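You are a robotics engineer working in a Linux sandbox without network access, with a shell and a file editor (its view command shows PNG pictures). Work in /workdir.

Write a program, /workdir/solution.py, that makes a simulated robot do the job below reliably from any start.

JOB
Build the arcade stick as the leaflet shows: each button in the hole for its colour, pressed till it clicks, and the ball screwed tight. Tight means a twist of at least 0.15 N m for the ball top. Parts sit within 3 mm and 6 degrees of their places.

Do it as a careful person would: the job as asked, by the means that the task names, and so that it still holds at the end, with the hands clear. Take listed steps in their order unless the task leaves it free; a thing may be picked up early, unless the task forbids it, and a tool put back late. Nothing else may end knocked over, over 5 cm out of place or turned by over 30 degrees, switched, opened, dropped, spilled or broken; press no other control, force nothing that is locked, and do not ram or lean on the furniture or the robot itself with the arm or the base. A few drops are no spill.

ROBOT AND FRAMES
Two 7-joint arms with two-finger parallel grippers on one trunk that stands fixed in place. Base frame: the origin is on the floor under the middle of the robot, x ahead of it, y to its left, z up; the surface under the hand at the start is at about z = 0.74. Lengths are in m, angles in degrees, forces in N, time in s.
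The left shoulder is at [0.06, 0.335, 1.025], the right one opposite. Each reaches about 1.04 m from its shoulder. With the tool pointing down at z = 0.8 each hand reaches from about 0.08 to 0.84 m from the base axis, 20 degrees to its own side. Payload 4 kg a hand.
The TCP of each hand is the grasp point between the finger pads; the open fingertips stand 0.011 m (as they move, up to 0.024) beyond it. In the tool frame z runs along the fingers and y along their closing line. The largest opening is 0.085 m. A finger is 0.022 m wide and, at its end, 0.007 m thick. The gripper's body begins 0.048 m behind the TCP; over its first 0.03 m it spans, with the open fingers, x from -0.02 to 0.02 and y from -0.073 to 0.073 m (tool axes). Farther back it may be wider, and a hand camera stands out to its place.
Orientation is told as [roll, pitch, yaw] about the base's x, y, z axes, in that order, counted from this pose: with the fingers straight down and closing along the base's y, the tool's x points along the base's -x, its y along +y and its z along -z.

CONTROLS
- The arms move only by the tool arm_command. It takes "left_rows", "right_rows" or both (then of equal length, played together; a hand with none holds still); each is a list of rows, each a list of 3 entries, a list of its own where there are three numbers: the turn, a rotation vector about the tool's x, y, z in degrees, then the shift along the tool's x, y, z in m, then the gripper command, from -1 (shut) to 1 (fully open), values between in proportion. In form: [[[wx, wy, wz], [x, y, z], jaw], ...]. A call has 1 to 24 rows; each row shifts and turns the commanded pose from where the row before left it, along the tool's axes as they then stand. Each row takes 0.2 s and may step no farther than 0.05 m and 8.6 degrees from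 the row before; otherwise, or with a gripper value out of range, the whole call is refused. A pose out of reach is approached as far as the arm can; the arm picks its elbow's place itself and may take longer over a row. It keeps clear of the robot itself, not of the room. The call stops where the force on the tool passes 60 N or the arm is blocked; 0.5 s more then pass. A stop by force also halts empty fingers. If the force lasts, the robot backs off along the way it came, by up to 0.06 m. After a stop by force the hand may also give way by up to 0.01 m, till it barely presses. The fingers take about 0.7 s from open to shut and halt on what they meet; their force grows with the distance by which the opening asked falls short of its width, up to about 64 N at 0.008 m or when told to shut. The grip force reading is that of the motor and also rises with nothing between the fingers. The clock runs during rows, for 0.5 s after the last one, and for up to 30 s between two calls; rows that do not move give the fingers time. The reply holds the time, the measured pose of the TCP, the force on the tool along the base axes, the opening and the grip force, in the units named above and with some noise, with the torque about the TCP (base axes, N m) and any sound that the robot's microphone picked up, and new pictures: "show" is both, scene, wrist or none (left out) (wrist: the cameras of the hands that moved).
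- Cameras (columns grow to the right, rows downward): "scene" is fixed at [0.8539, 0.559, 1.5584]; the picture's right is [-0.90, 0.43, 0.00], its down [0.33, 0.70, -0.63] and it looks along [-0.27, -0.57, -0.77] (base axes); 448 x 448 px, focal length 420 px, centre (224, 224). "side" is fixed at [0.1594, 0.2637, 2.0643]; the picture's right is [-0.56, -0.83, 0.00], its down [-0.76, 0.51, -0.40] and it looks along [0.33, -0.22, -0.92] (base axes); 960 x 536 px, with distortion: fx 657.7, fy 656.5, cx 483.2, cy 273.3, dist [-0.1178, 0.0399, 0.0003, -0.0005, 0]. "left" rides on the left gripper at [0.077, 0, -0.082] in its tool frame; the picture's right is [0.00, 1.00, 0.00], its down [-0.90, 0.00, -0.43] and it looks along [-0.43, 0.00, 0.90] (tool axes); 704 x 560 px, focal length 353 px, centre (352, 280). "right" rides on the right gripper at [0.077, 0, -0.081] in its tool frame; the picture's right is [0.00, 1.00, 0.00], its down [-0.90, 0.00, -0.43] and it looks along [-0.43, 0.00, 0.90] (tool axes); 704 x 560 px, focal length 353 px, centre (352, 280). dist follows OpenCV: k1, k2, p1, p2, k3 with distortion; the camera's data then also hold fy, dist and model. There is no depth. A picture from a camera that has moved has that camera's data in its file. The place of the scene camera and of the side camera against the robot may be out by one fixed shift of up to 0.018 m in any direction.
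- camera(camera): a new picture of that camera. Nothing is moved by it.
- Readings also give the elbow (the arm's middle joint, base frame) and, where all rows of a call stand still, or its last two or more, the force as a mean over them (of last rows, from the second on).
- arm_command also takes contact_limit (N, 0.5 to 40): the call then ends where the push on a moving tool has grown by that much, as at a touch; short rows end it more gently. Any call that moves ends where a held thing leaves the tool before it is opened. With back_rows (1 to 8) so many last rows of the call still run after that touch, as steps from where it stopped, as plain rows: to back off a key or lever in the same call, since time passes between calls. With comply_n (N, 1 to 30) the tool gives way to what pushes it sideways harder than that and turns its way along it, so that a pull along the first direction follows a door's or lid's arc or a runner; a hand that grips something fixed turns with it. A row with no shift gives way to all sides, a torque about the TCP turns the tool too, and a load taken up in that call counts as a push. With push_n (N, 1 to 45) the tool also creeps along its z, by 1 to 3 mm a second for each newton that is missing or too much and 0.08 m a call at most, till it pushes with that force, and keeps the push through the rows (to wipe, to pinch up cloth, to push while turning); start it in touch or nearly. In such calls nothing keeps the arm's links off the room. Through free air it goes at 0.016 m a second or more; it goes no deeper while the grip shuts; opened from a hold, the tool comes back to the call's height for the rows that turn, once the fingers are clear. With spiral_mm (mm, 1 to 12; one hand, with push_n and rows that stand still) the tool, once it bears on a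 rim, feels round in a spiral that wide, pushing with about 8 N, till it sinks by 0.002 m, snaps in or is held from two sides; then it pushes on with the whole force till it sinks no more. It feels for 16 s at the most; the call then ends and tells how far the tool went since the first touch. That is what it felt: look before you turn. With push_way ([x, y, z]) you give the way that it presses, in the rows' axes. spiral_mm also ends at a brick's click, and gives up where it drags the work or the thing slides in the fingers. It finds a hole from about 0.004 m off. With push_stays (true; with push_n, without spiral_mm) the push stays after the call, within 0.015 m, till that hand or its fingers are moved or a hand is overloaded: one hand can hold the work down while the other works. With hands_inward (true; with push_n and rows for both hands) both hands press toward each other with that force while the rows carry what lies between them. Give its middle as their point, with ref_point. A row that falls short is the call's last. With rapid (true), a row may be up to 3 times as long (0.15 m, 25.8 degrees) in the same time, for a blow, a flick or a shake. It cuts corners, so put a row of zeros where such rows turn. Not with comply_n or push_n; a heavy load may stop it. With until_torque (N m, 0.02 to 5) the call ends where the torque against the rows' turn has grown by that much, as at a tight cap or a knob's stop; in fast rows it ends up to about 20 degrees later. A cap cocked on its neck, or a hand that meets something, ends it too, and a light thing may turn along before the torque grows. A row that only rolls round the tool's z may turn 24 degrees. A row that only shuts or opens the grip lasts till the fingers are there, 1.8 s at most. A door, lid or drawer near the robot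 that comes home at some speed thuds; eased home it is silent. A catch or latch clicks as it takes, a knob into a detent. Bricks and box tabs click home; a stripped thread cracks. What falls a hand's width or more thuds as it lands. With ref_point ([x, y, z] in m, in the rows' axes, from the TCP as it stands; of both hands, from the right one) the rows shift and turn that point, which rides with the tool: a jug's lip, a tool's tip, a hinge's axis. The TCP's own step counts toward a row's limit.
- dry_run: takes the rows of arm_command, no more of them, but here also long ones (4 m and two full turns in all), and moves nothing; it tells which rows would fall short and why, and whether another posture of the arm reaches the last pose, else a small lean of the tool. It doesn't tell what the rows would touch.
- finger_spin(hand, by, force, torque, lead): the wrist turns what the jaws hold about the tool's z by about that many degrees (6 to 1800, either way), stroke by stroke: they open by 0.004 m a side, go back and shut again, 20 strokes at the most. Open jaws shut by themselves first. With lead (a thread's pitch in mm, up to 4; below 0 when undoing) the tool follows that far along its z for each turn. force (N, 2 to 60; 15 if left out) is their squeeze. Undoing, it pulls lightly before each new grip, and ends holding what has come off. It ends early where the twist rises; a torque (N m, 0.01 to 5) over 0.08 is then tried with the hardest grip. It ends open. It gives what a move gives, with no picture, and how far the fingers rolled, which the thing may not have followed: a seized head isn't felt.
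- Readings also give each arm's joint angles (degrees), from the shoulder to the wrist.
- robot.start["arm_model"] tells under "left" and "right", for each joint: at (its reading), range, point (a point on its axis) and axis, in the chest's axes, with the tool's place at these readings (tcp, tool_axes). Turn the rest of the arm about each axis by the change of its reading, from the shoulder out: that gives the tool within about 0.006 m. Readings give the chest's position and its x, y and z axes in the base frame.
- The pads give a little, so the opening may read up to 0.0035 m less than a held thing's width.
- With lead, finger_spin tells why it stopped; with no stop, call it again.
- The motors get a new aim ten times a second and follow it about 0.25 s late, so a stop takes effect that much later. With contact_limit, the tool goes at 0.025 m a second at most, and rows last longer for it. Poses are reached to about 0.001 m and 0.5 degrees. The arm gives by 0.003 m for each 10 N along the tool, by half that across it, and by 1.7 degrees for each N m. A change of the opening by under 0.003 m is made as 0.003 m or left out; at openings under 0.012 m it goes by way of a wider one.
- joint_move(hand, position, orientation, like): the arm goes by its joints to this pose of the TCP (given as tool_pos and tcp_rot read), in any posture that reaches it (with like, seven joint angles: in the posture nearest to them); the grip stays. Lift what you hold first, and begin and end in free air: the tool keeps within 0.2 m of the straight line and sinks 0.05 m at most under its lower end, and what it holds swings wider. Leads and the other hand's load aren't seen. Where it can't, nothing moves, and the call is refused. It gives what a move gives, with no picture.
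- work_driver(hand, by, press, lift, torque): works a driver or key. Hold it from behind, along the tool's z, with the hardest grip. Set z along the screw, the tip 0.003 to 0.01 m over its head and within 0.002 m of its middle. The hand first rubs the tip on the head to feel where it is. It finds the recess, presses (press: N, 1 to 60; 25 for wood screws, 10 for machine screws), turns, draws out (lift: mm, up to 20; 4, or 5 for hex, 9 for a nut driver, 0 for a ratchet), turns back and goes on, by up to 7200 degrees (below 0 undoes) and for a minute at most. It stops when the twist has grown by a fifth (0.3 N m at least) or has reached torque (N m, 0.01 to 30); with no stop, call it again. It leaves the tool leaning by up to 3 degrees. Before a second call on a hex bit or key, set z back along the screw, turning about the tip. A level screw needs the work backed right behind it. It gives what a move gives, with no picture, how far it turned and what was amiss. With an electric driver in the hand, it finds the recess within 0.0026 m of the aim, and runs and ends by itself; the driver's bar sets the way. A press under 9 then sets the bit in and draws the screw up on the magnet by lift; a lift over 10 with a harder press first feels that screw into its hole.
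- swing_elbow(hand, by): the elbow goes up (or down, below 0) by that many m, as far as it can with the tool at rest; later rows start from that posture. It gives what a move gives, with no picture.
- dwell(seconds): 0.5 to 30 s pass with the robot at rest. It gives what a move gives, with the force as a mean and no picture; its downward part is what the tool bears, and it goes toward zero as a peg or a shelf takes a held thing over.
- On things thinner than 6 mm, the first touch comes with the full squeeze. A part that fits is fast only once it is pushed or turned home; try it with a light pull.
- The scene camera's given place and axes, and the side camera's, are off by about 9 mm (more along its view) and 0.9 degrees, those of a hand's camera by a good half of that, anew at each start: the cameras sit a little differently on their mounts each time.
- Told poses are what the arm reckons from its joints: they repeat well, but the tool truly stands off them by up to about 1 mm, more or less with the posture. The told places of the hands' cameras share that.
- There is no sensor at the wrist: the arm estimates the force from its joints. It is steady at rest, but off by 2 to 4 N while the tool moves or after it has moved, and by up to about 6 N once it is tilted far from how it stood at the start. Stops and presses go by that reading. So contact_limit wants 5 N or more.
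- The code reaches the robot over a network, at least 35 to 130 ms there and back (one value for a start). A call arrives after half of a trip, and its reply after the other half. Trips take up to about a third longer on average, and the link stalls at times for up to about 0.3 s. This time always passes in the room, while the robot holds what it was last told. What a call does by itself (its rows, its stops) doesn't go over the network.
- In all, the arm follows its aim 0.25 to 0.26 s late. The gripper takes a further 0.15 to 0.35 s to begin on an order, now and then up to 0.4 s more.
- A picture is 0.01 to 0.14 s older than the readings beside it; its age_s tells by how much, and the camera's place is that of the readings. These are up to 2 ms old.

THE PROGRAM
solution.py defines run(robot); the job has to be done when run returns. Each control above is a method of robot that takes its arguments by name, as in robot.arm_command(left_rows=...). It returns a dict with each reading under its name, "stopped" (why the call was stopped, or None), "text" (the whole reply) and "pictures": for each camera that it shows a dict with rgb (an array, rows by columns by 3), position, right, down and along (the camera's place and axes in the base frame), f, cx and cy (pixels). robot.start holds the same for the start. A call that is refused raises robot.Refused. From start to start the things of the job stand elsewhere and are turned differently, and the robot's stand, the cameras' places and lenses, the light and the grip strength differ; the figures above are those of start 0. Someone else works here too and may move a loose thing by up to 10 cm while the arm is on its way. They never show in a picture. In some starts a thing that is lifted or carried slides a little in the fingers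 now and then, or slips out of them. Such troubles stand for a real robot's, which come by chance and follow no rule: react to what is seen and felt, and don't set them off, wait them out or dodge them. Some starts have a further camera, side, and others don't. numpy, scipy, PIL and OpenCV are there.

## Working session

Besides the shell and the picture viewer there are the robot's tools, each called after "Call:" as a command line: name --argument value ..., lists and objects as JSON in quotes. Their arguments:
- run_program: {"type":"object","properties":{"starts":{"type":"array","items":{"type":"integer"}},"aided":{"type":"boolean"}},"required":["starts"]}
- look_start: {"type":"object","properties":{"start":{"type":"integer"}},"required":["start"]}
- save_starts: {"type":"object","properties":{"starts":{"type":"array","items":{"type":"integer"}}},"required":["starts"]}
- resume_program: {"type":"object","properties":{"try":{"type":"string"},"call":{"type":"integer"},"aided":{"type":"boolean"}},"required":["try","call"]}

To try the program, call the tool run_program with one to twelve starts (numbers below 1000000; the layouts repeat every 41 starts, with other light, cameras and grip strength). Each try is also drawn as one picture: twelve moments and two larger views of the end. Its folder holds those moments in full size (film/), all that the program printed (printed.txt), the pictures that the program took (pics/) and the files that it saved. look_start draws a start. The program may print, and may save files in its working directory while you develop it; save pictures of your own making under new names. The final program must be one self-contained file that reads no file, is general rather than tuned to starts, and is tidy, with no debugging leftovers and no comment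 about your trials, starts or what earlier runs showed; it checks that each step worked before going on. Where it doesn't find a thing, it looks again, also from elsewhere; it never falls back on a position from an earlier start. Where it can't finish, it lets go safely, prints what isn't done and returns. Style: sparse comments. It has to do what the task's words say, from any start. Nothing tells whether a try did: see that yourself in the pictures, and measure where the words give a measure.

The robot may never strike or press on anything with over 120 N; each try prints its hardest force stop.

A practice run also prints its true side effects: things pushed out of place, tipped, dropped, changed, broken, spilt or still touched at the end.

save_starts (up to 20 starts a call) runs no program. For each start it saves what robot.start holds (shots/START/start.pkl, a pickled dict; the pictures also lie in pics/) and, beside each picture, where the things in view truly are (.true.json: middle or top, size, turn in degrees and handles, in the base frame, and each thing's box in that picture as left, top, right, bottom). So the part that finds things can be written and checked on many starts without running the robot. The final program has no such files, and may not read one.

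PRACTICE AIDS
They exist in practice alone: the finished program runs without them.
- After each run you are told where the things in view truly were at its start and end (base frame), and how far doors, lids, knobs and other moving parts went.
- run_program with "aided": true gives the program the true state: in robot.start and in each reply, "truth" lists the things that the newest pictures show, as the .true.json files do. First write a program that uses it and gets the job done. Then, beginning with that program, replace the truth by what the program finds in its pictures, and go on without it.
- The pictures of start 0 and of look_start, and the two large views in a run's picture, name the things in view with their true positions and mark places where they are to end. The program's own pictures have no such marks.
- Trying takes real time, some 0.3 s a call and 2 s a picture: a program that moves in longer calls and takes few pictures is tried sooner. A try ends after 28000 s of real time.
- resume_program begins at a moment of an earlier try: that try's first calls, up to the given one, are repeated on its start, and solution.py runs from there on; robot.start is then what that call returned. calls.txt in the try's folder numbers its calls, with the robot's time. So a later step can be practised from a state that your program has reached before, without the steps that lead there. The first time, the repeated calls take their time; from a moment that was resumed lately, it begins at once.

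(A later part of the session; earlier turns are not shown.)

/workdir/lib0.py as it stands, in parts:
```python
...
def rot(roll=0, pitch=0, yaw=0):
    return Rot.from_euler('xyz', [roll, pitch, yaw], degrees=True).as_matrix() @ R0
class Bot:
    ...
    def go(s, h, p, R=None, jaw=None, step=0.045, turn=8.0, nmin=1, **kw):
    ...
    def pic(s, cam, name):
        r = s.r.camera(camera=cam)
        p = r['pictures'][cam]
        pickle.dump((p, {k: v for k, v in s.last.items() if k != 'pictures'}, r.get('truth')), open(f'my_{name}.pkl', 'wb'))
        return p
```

Call:
run_program --starts '[0]' --aided true

```text
start 0: the program ran to its end; ended at 17 s after 19 calls; force stops 0; side effects: none; picture: runs/003_start0/film.png
truly, at the start (base frame, m): arcade stick middle [0.602, 0.032, 0.785], turned 15.0 degrees; shaft sleeve middle [0.657, 0.409, 0.757], turned 90.0 degrees; dust washer middle [0.657, 0.349, 0.757], turned 90.0 degrees; arcade button middle [0.607, -0.298, 0.758], turned -103.0 degrees; arcade button middle [0.55, -0.175, 0.758], turned 90.0 degrees; arcade button middle [0.681, -0.162, 0.758], turned -158.0 degrees; arcade button middle [0.55, -0.24, 0.758], turned 90.0 degrees; arcade button middle [0.55, -0.305, 0.758], turned 90.0 degrees; arcade button middle [0.618, -0.209, 0.758], turned -133.0 degrees; arcade button middle [0.683, -0.313, 0.758], turned -15.0 degrees; arcade button middle [0.68, -0.24, 0.758], turned 90.0 degrees; small arcade button middle [0.577, 0.412, 0.758], turned 90.0 degrees; small arcade button middle [0.619, 0.276, 0.758], turned 9.0 degrees; ball top middle [0.682, 0.293, 0.76], turned 7.0 degrees; lever parts tray middle [0.617, 0.354, 0.75], turned -90.0 degrees; bottom letter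 boxes door middle [0.547, -0.556, 1.07], turned to 0.0 degrees (shut 0.0, open 105.0)
truly, at the end (base frame, m): arcade stick middle [0.602, 0.032, 0.785], turned 15.0 degrees; shaft sleeve middle [0.657, 0.409, 0.757], turned 90.0 degrees; dust washer middle [0.657, 0.349, 0.757], turned 90.0 degrees; arcade button middle [0.607, -0.298, 0.758], turned -103.0 degrees; arcade button middle [0.55, -0.175, 0.758], turned 90.0 degrees; arcade button middle [0.681, -0.162, 0.758], turned -158.0 degrees; arcade button middle [0.571, -0.262, 0.758], turned 92.0 degrees; arcade button middle [0.55, -0.305, 0.758], turned 90.0 degrees; arcade button middle [0.618, -0.209, 0.758], turned -133.0 degrees; arcade button middle [0.683, -0.313, 0.758], turned -15.0 degrees; arcade button middle [0.68, -0.24, 0.758], turned 90.0 degrees; small arcade button middle [0.577, 0.412, 0.758], turned 90.0 degrees; small arcade button middle [0.619, 0.276, 0.758], turned 9.0 degrees; ball top middle [0.682, 0.293, 0.76], turned 7.0 degrees; lever parts tray middle [0.617, 0.354, 0.75], turned -90.0 degrees; button tray middle [0.615, -0.24, 0.744], turned -90.0 degrees
truly, parts that move: bottom letter boxes door turns from 0 (shut) to 105 (open) degrees: 0 at the start, 0 to 0 on the way, 0 at the end
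 'centre': [0.547, -0.556, 1.07], 'handles': [[0.43, -0.526, 1.058]], 'moves': 'turns', 'axis': [0.0, 0.0, -1.0], 'pivot': [0.698, -0.55, 1.07], 'now': 0.0, 'shut_open': [0.0, 105.0]}]
go left [0.6  0.08 1.02] err mm [ 0.1 -0.7 -0.1] deg [-0.1  0.3 -0.2] F [-1.1, 2.1, -1.0] w 0.0852 None t 1.5
clock: 1.5
left_tool_pos: [0.6001, 0.0793, 1.0199]
left_tcp_rot: [-0.1, -24.7, -0.2]
left_wrist_force: [-1.1, 2.1, -1.0]
left_wrist_torque: [-0.33, -0.26, -0.14]
left_width: 0.0852
left_gripper_force: 0.1
left_joint angles: [11.2, 29.5, -32.0, 82.3, 36.3, 56.2, 126.6]
left_elbow: [0.2608, 0.296, 1.3929]
right_tool_pos: [0.4029, -0.2227, 1.1016]
right_tcp_rot: [-0.1, -0.2, -0.1]
right_wrist_force: [0.2, 0.3, 0.1]
right_wrist_torque: [-0.06, 0.1, 0.0]
right_width: 0.0852
right_gripper_force: 0.1
right_joint angles: [-38.1, 18.9, -75.4, 88.1, 18.5, 87.0, 142.4]
right_elbow: [0.1571, -0.4191, 1.4251]
left joints allow a turn about the tool's z of: [60.0, -360.0]
chest position: [-0.0001, 0.0002, 1.0248]
chest axes: [[1.0, 0.0, 0.0], [0.0, 1.0, 0.0], [0.0, 0.0, 1.0]]
dict_keys(['stopped', 'text', 'clock', 'left_tool_pos', 'left_tcp_rot', 'left_wrist_force', 'left_wrist_torque', 'left_width', 'left_gripper_force', 'left_joint angles', 'left_elbow', 'right_tool_pos', 'right_tcp_rot', 'right_wrist_force', 'right_wrist_torque', 'right_width', 'right_gripper_force', 'right_joint angles', 'right_elbow', "left joints allow a turn about the tool's z of", 'chest position', 'chest axes', 'truth', 'pictures'])
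go left [0.7  0.08 1.02] err mm [ 0.1  0.2 -0.1] deg [-0.   0.1  0.1] F [-1.1, 1.6, -1.1] w 0.0852 None t 2.8
go left [0.72 0.08 0.95] err mm [0.2 1.6 1. ] deg [ 0.2 -0.5  0.1] F [-0.3, 1.8, -0.5] w 0.0852 None t 3.9
go left [0.62 0.03 0.95] err mm [ 0.4 -1.3  0.8] deg [ 0.1 -0.1  0. ] F [0.4, 0.2, 1.1] w 0.0852 None t 5.1
go left [0.64 0.03 0.9 ] err mm [-10.   -0.1  23.5] deg [ -0.1 -12.1  -0.1] F [0.6, -0.9, 1.7] w 0.0852 None t 6.6
go left [0.62 0.2  0.92] err mm [-0.7 -0.4  0.4] deg [-0.2  0.3  0.2] F [-0.5, -0.6, 0.7] w 0.0852 None t 8.8
go left [0.62 0.35 0.85] err mm [ 0.3  0.6 -0.4] deg [ 0.1 -0.2  0. ] F [0.4, 0.4, 0.3] w 0.0852 None t 10.1
go left [0.6  0.35 0.81] err mm [ 0.6 -0.7  1.3] deg [ 0.   0.2 -0.1] F [-0.1, 0.9, -1.5] w 0.0852 None t 12.2
go right [ 0.6  -0.24  0.85] err mm [0.3 0.1 0. ] deg [0. 0. 0.] F [-0.9, 1.2, -0.7] w 0.0852 None t 14.4
go right [ 0.53 -0.24  0.8 ] err mm [ 0.  -0.1  0.5] deg [-0.   0.1  0.2] F [-0.7, -0.7, 2.0] w 0.0852 None t 16.6
```

```bash
cd /workdir; ls -R runs/003_start0 | head -80; cat runs/003_start0/calls.txt; head -c 1500 runs/003_start0/printed.txt
```

```text
runs/003_start0:
calls.txt
film
film.png
my_a.pkl
my_b.pkl
my_c.pkl
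my_d.pkl
my_e.pkl
my_f.pkl
my_g.pkl
my_h.pkl
my_i.pkl
pics
printed.txt
solution.py

runs/003_start0/film:
00_0s.png
01_0s.png
02_5s.png
03_5s.png
04_5s.png
05_10s.png
06_10s.png
07_17s.png
08_17s.png
09_17s.png
10_17s.png
11_17s.png

runs/003_start0/pics:
000_left.json
000_left.png
000_right.json
000_right.png
000_scene.json
000_scene.png
000_side.json
000_side.png
002_left.json
002_left.png
004_left.json
004_left.png
006_left.json
006_left.png
009_left.json
009_left.png
011_left.json
011_left.png
014_left.json
014_left.png
017_left.json
017_left.png
019_right.json
019_right.png
022_right.json
022_right.png
1 1.5 s arm_command
2 1.6 s camera
3 2.8 s arm_command
4 2.8 s camera
5 3.9 s arm_command
6 4.0 s camera
7 5.1 s arm_command
8 5.2 s camera
9 6.6 s arm_command
10 6.7 s camera
11 8.8 s arm_command
12 10.1 s arm_command
13 10.1 s camera
14 12.2 s arm_command
15 12.2 s camera
16 14.4 s arm_command
17 14.4 s camera
18 16.6 s arm_command
19 16.7 s camera
[{'name': 'arcade stick', 'centre': [0.602, 0.032, 0.785], 'size': [0.3, 0.21, 0.091], 'yaw': 15.0, 'tilt': 0, 'foot_top_z': [0.74, 0.831]}, {'name': 'shaft sleeve', 'centre': [0.657, 0.409, 0.757], 'size': [0.013, 0.013, 0.027], 'yaw': 90.0, 'tilt': 0, 'foot_top_z': [0.744, 0.771]}, {'name': 'dust washer', 'centre': [0.657, 0.349, 0.757], 'size': [0.038, 0.036, 0.002], 'yaw': 90.0, 'tilt': 0, 'foot_top_z': [0.756, 0.758]}, {'name': 'arcade button', 'centre': [0.607, -0.298, 0.758], 'size': [0.033, 0.033, 0.027], 'yaw': -103.0, 'tilt': 0, 'foot_top_z': [0.744, 0.771]}, {'name': 'arcade button', 'centre': [0.55, -0.175, 0.758], 'size': [0.033, 0.033, 0.027], 'yaw': 90.0, 'tilt': 0, 'foot_top_z': [0.744, 0.771]}, {'name': 'arcade button', 'centre': [0.681, -0.162, 0.758], 'size': [0.033, 0.033, 0.027], 'yaw': -158.0, 'tilt':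 0, 'foot_top_z': [0.744, 0.771]}, {'name': 'arcade button', 'centre': [0.55, -0.24, 0.758], 'size': [0.033, 0.033, 0.027], 'yaw': 90.0, 'tilt': 0, 'foot_top_z': [0.744, 0.771]}, {'name': 'arcade button', 'centre': [0.55, -0.305, 0.758], 'size': [0.033, 0.033, 0.027], 'yaw': 90.0, 'tilt': 0, 'foot_top_z': [0.744, 0.771]}, {'name': 'arcade button', 'centre': [0.618, -0.209, 0.758], 'size': [0.033, 0.033, 0.027], 'yaw': -133.0, 'tilt': 0, 'foot_top_z': [0.744, 0.771]}, {'name': 'arcade button', 'centre': [0.683, -0.313, 0.758], 'size': [0.033, 0.033, 0.027], 'yaw': -15.0, 'tilt': 0, 'foot_top_z': [0.744, 0.771]}, {'name': 'arcade button', 'centre': [0.68, -0.2
```

```bash
cd /workdir; python3 -c "
import cv2
im=cv2.imread('runs/003_start0/pics/004_left.png'); im=cv2.rotate(im,cv2.ROTATE_180); cv2.imwrite('tmp/a.png',cv2.resize(im,None,fx=2,fy=2,interpolation=cv2.INTER_CUBIC))
im=cv2.imread('runs/003_start0/pics/006_left.png'); im=cv2.rotate(im,cv2.ROTATE_180); cv2.imwrite('tmp/b.png',cv2.resize(im,None,fx=2,fy=2,interpolation=cv2.INTER_CUBIC))
"
```

```text
(no output)
```

View /workdir/tmp/a.png

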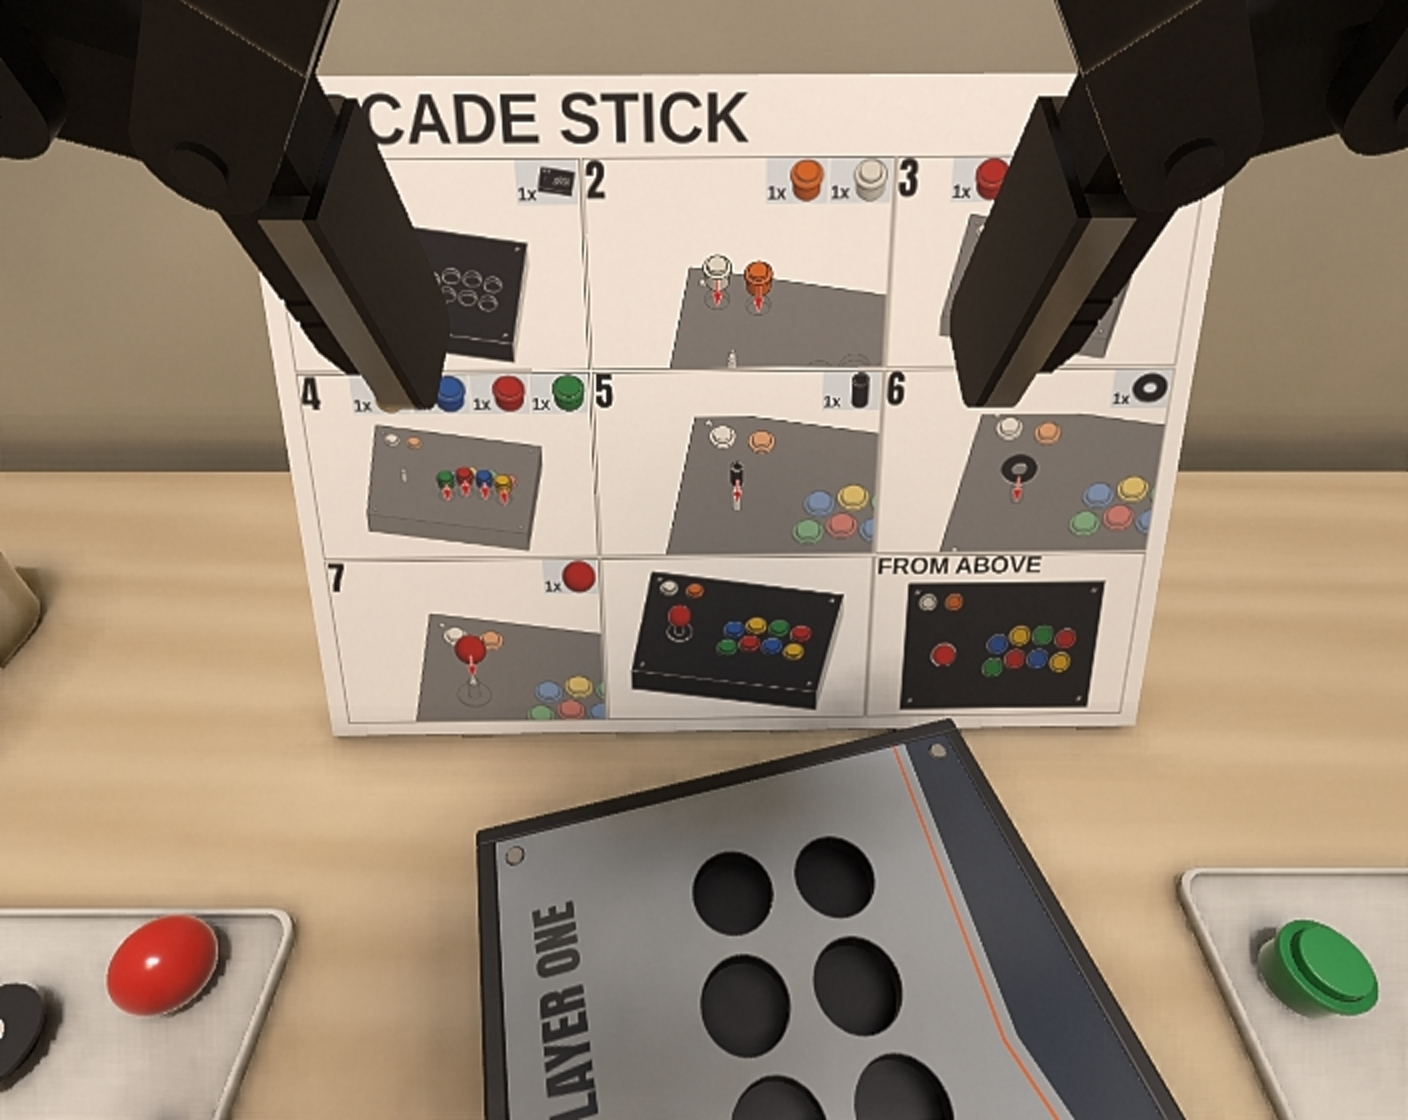

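View /workdir/tmp/b.png

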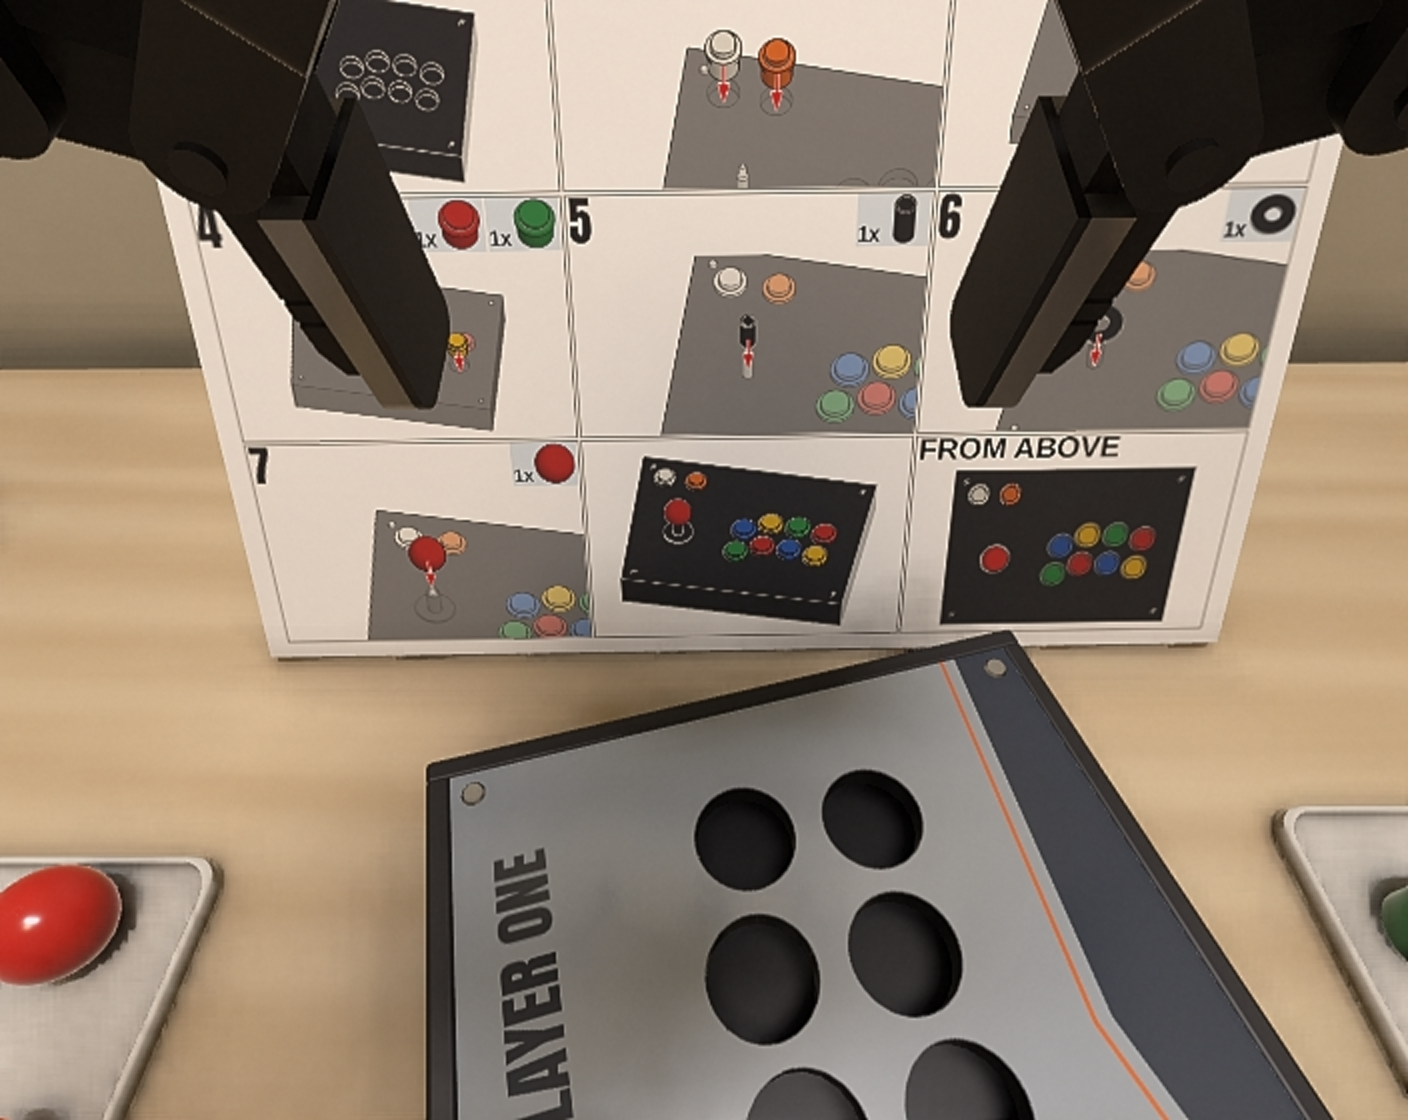

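```bash
cd /workdir; python3 -c "
import cv2, numpy as np
ims=[cv2.rotate(cv2.imread('runs/003_start0/pics/%s.png'%n),cv2.ROTATE_180) for n in ('009_left','011_left','014_left','017_left','019_right','022_right')]
cv2.imwrite('tmp/a.png',np.vstack([np.hstack(ims[:2]),np.hstack(ims[2:4]),np.hstack(ims[4:])]))
"
```

```text
(no output)
```

View /workdir/tmp/a.png

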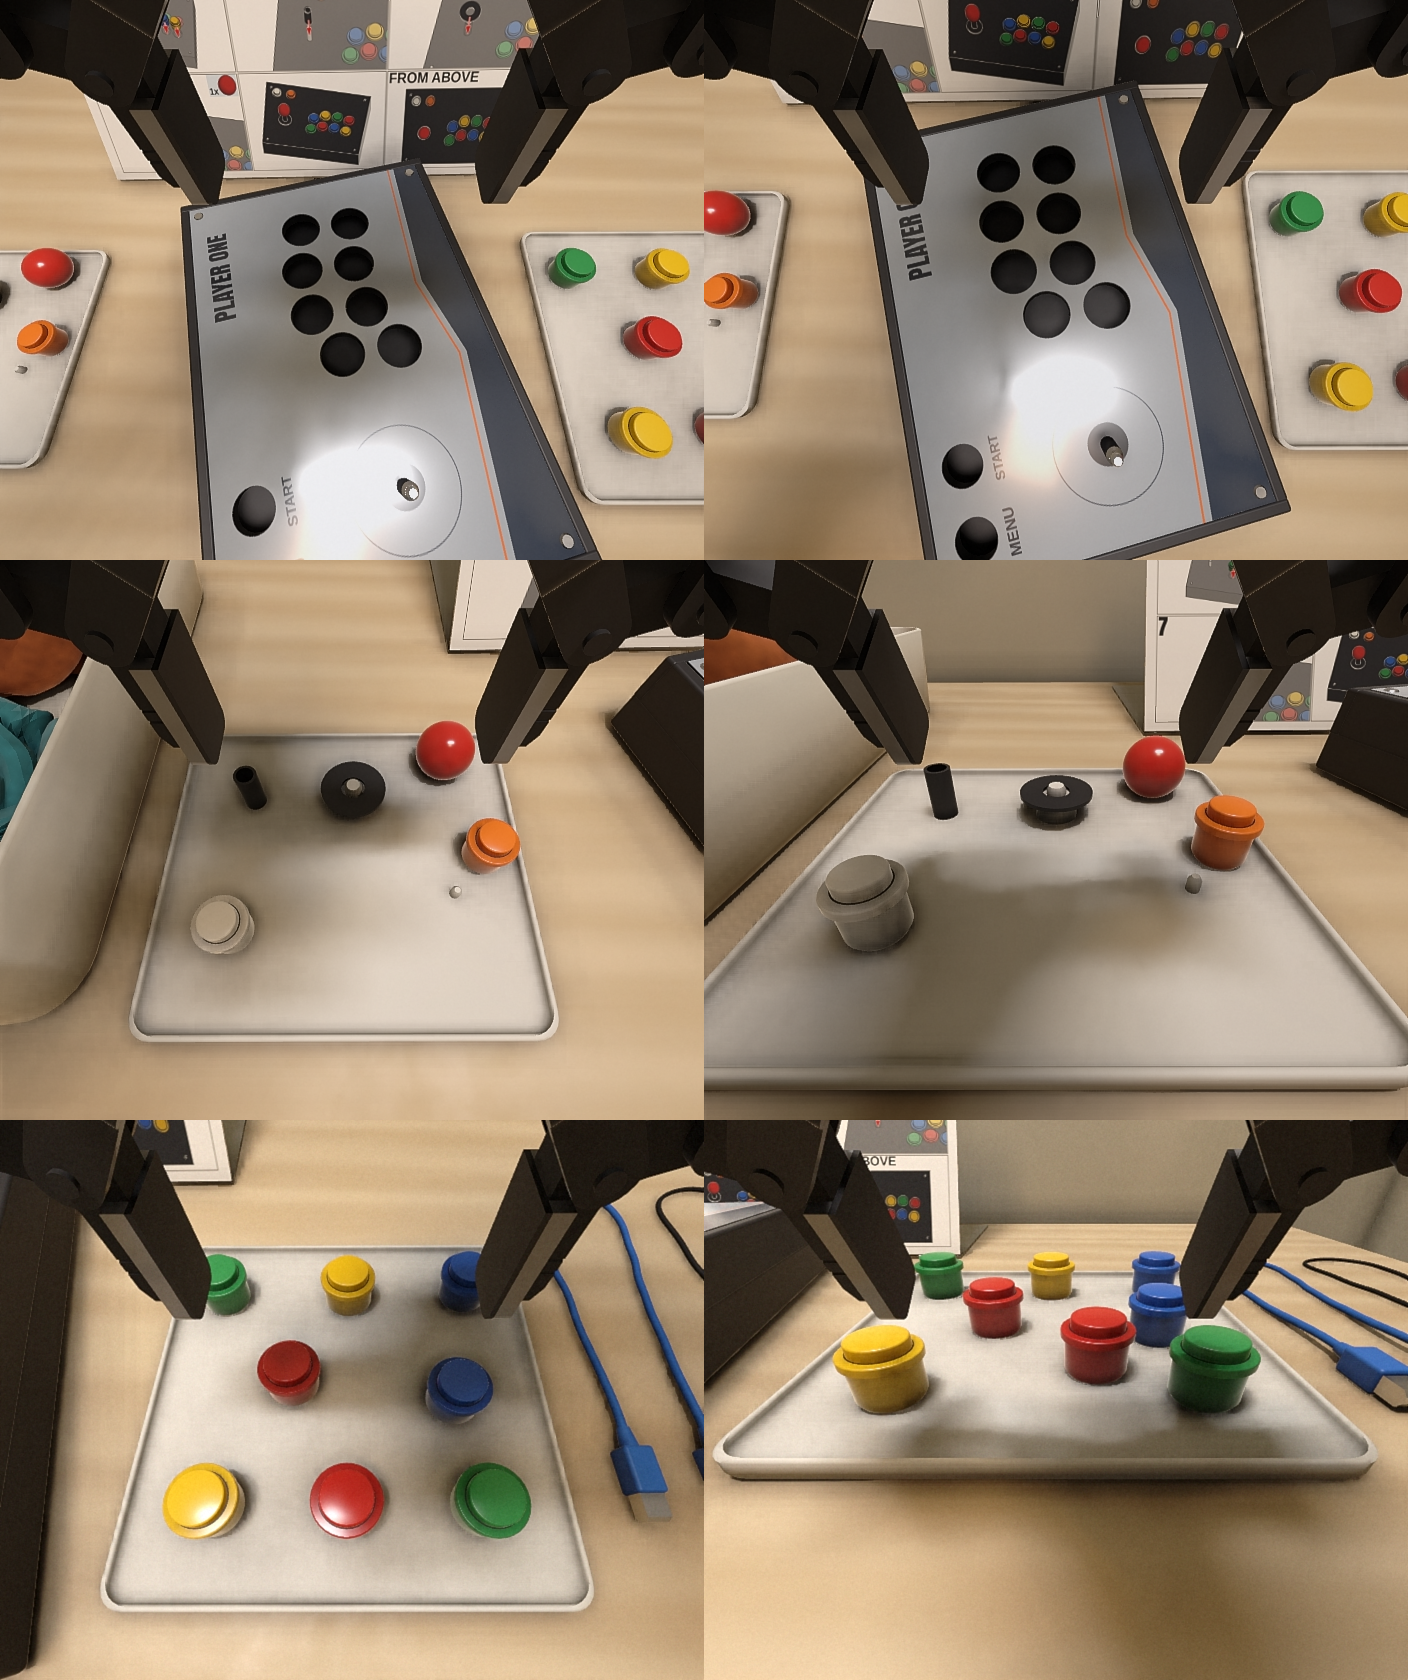

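```bash
cd /workdir; cat lib0.py > solution.py; cat >> solution.py <<'EOF'
def run(robot):
    b = Bot(robot)
    T = robot.start['truth']
    st = [t for t in T if t['name'] == 'arcade stick'][0]
    c = np.array(st['centre'])
    for h, park in (('left', [0.5, 0.33, 1.0]), ('right', [0.5, -0.28, 1.0])):
        b.go(h, park, rot())
    for h, park in (('left', [0.5, 0.33, 1.0]), ('right', [0.5, -0.28, 1.0])):
        k = 0
        b.go(h, [c[0] + 0.08, c[1], 1.0], rot(0, -15, 0)); b.pic(h, f'{h}_leaf')
        for yaw, pitch, z in ((0, 0, 0.98), (0, 0, 0.90), (-35, 0, 0.95), (45, 0, 0.95), (90, 0, 0.95), (0, -20, 0.93)):
            R = rot(0, pitch, yaw)
            aim = np.array([c[0], c[1], 0.79])
            ray = R @ np.array([-0.25, 0, 0.97])
            off = R @ np.array([0.077, 0, -0.082])
            cam = aim - ray * (z + off[2] - 0.79) / -ray[2]
            r = b.go(h, cam - off, R)
            print([ (k_, v) for k_, v in r.items() if 'allow' in k_], r[h + '_joint angles'])
            b.pic(h, f'{h}_{k}'); k += 1
        b.go(h, park, rot())
EOF
```

```text
(no output)
```

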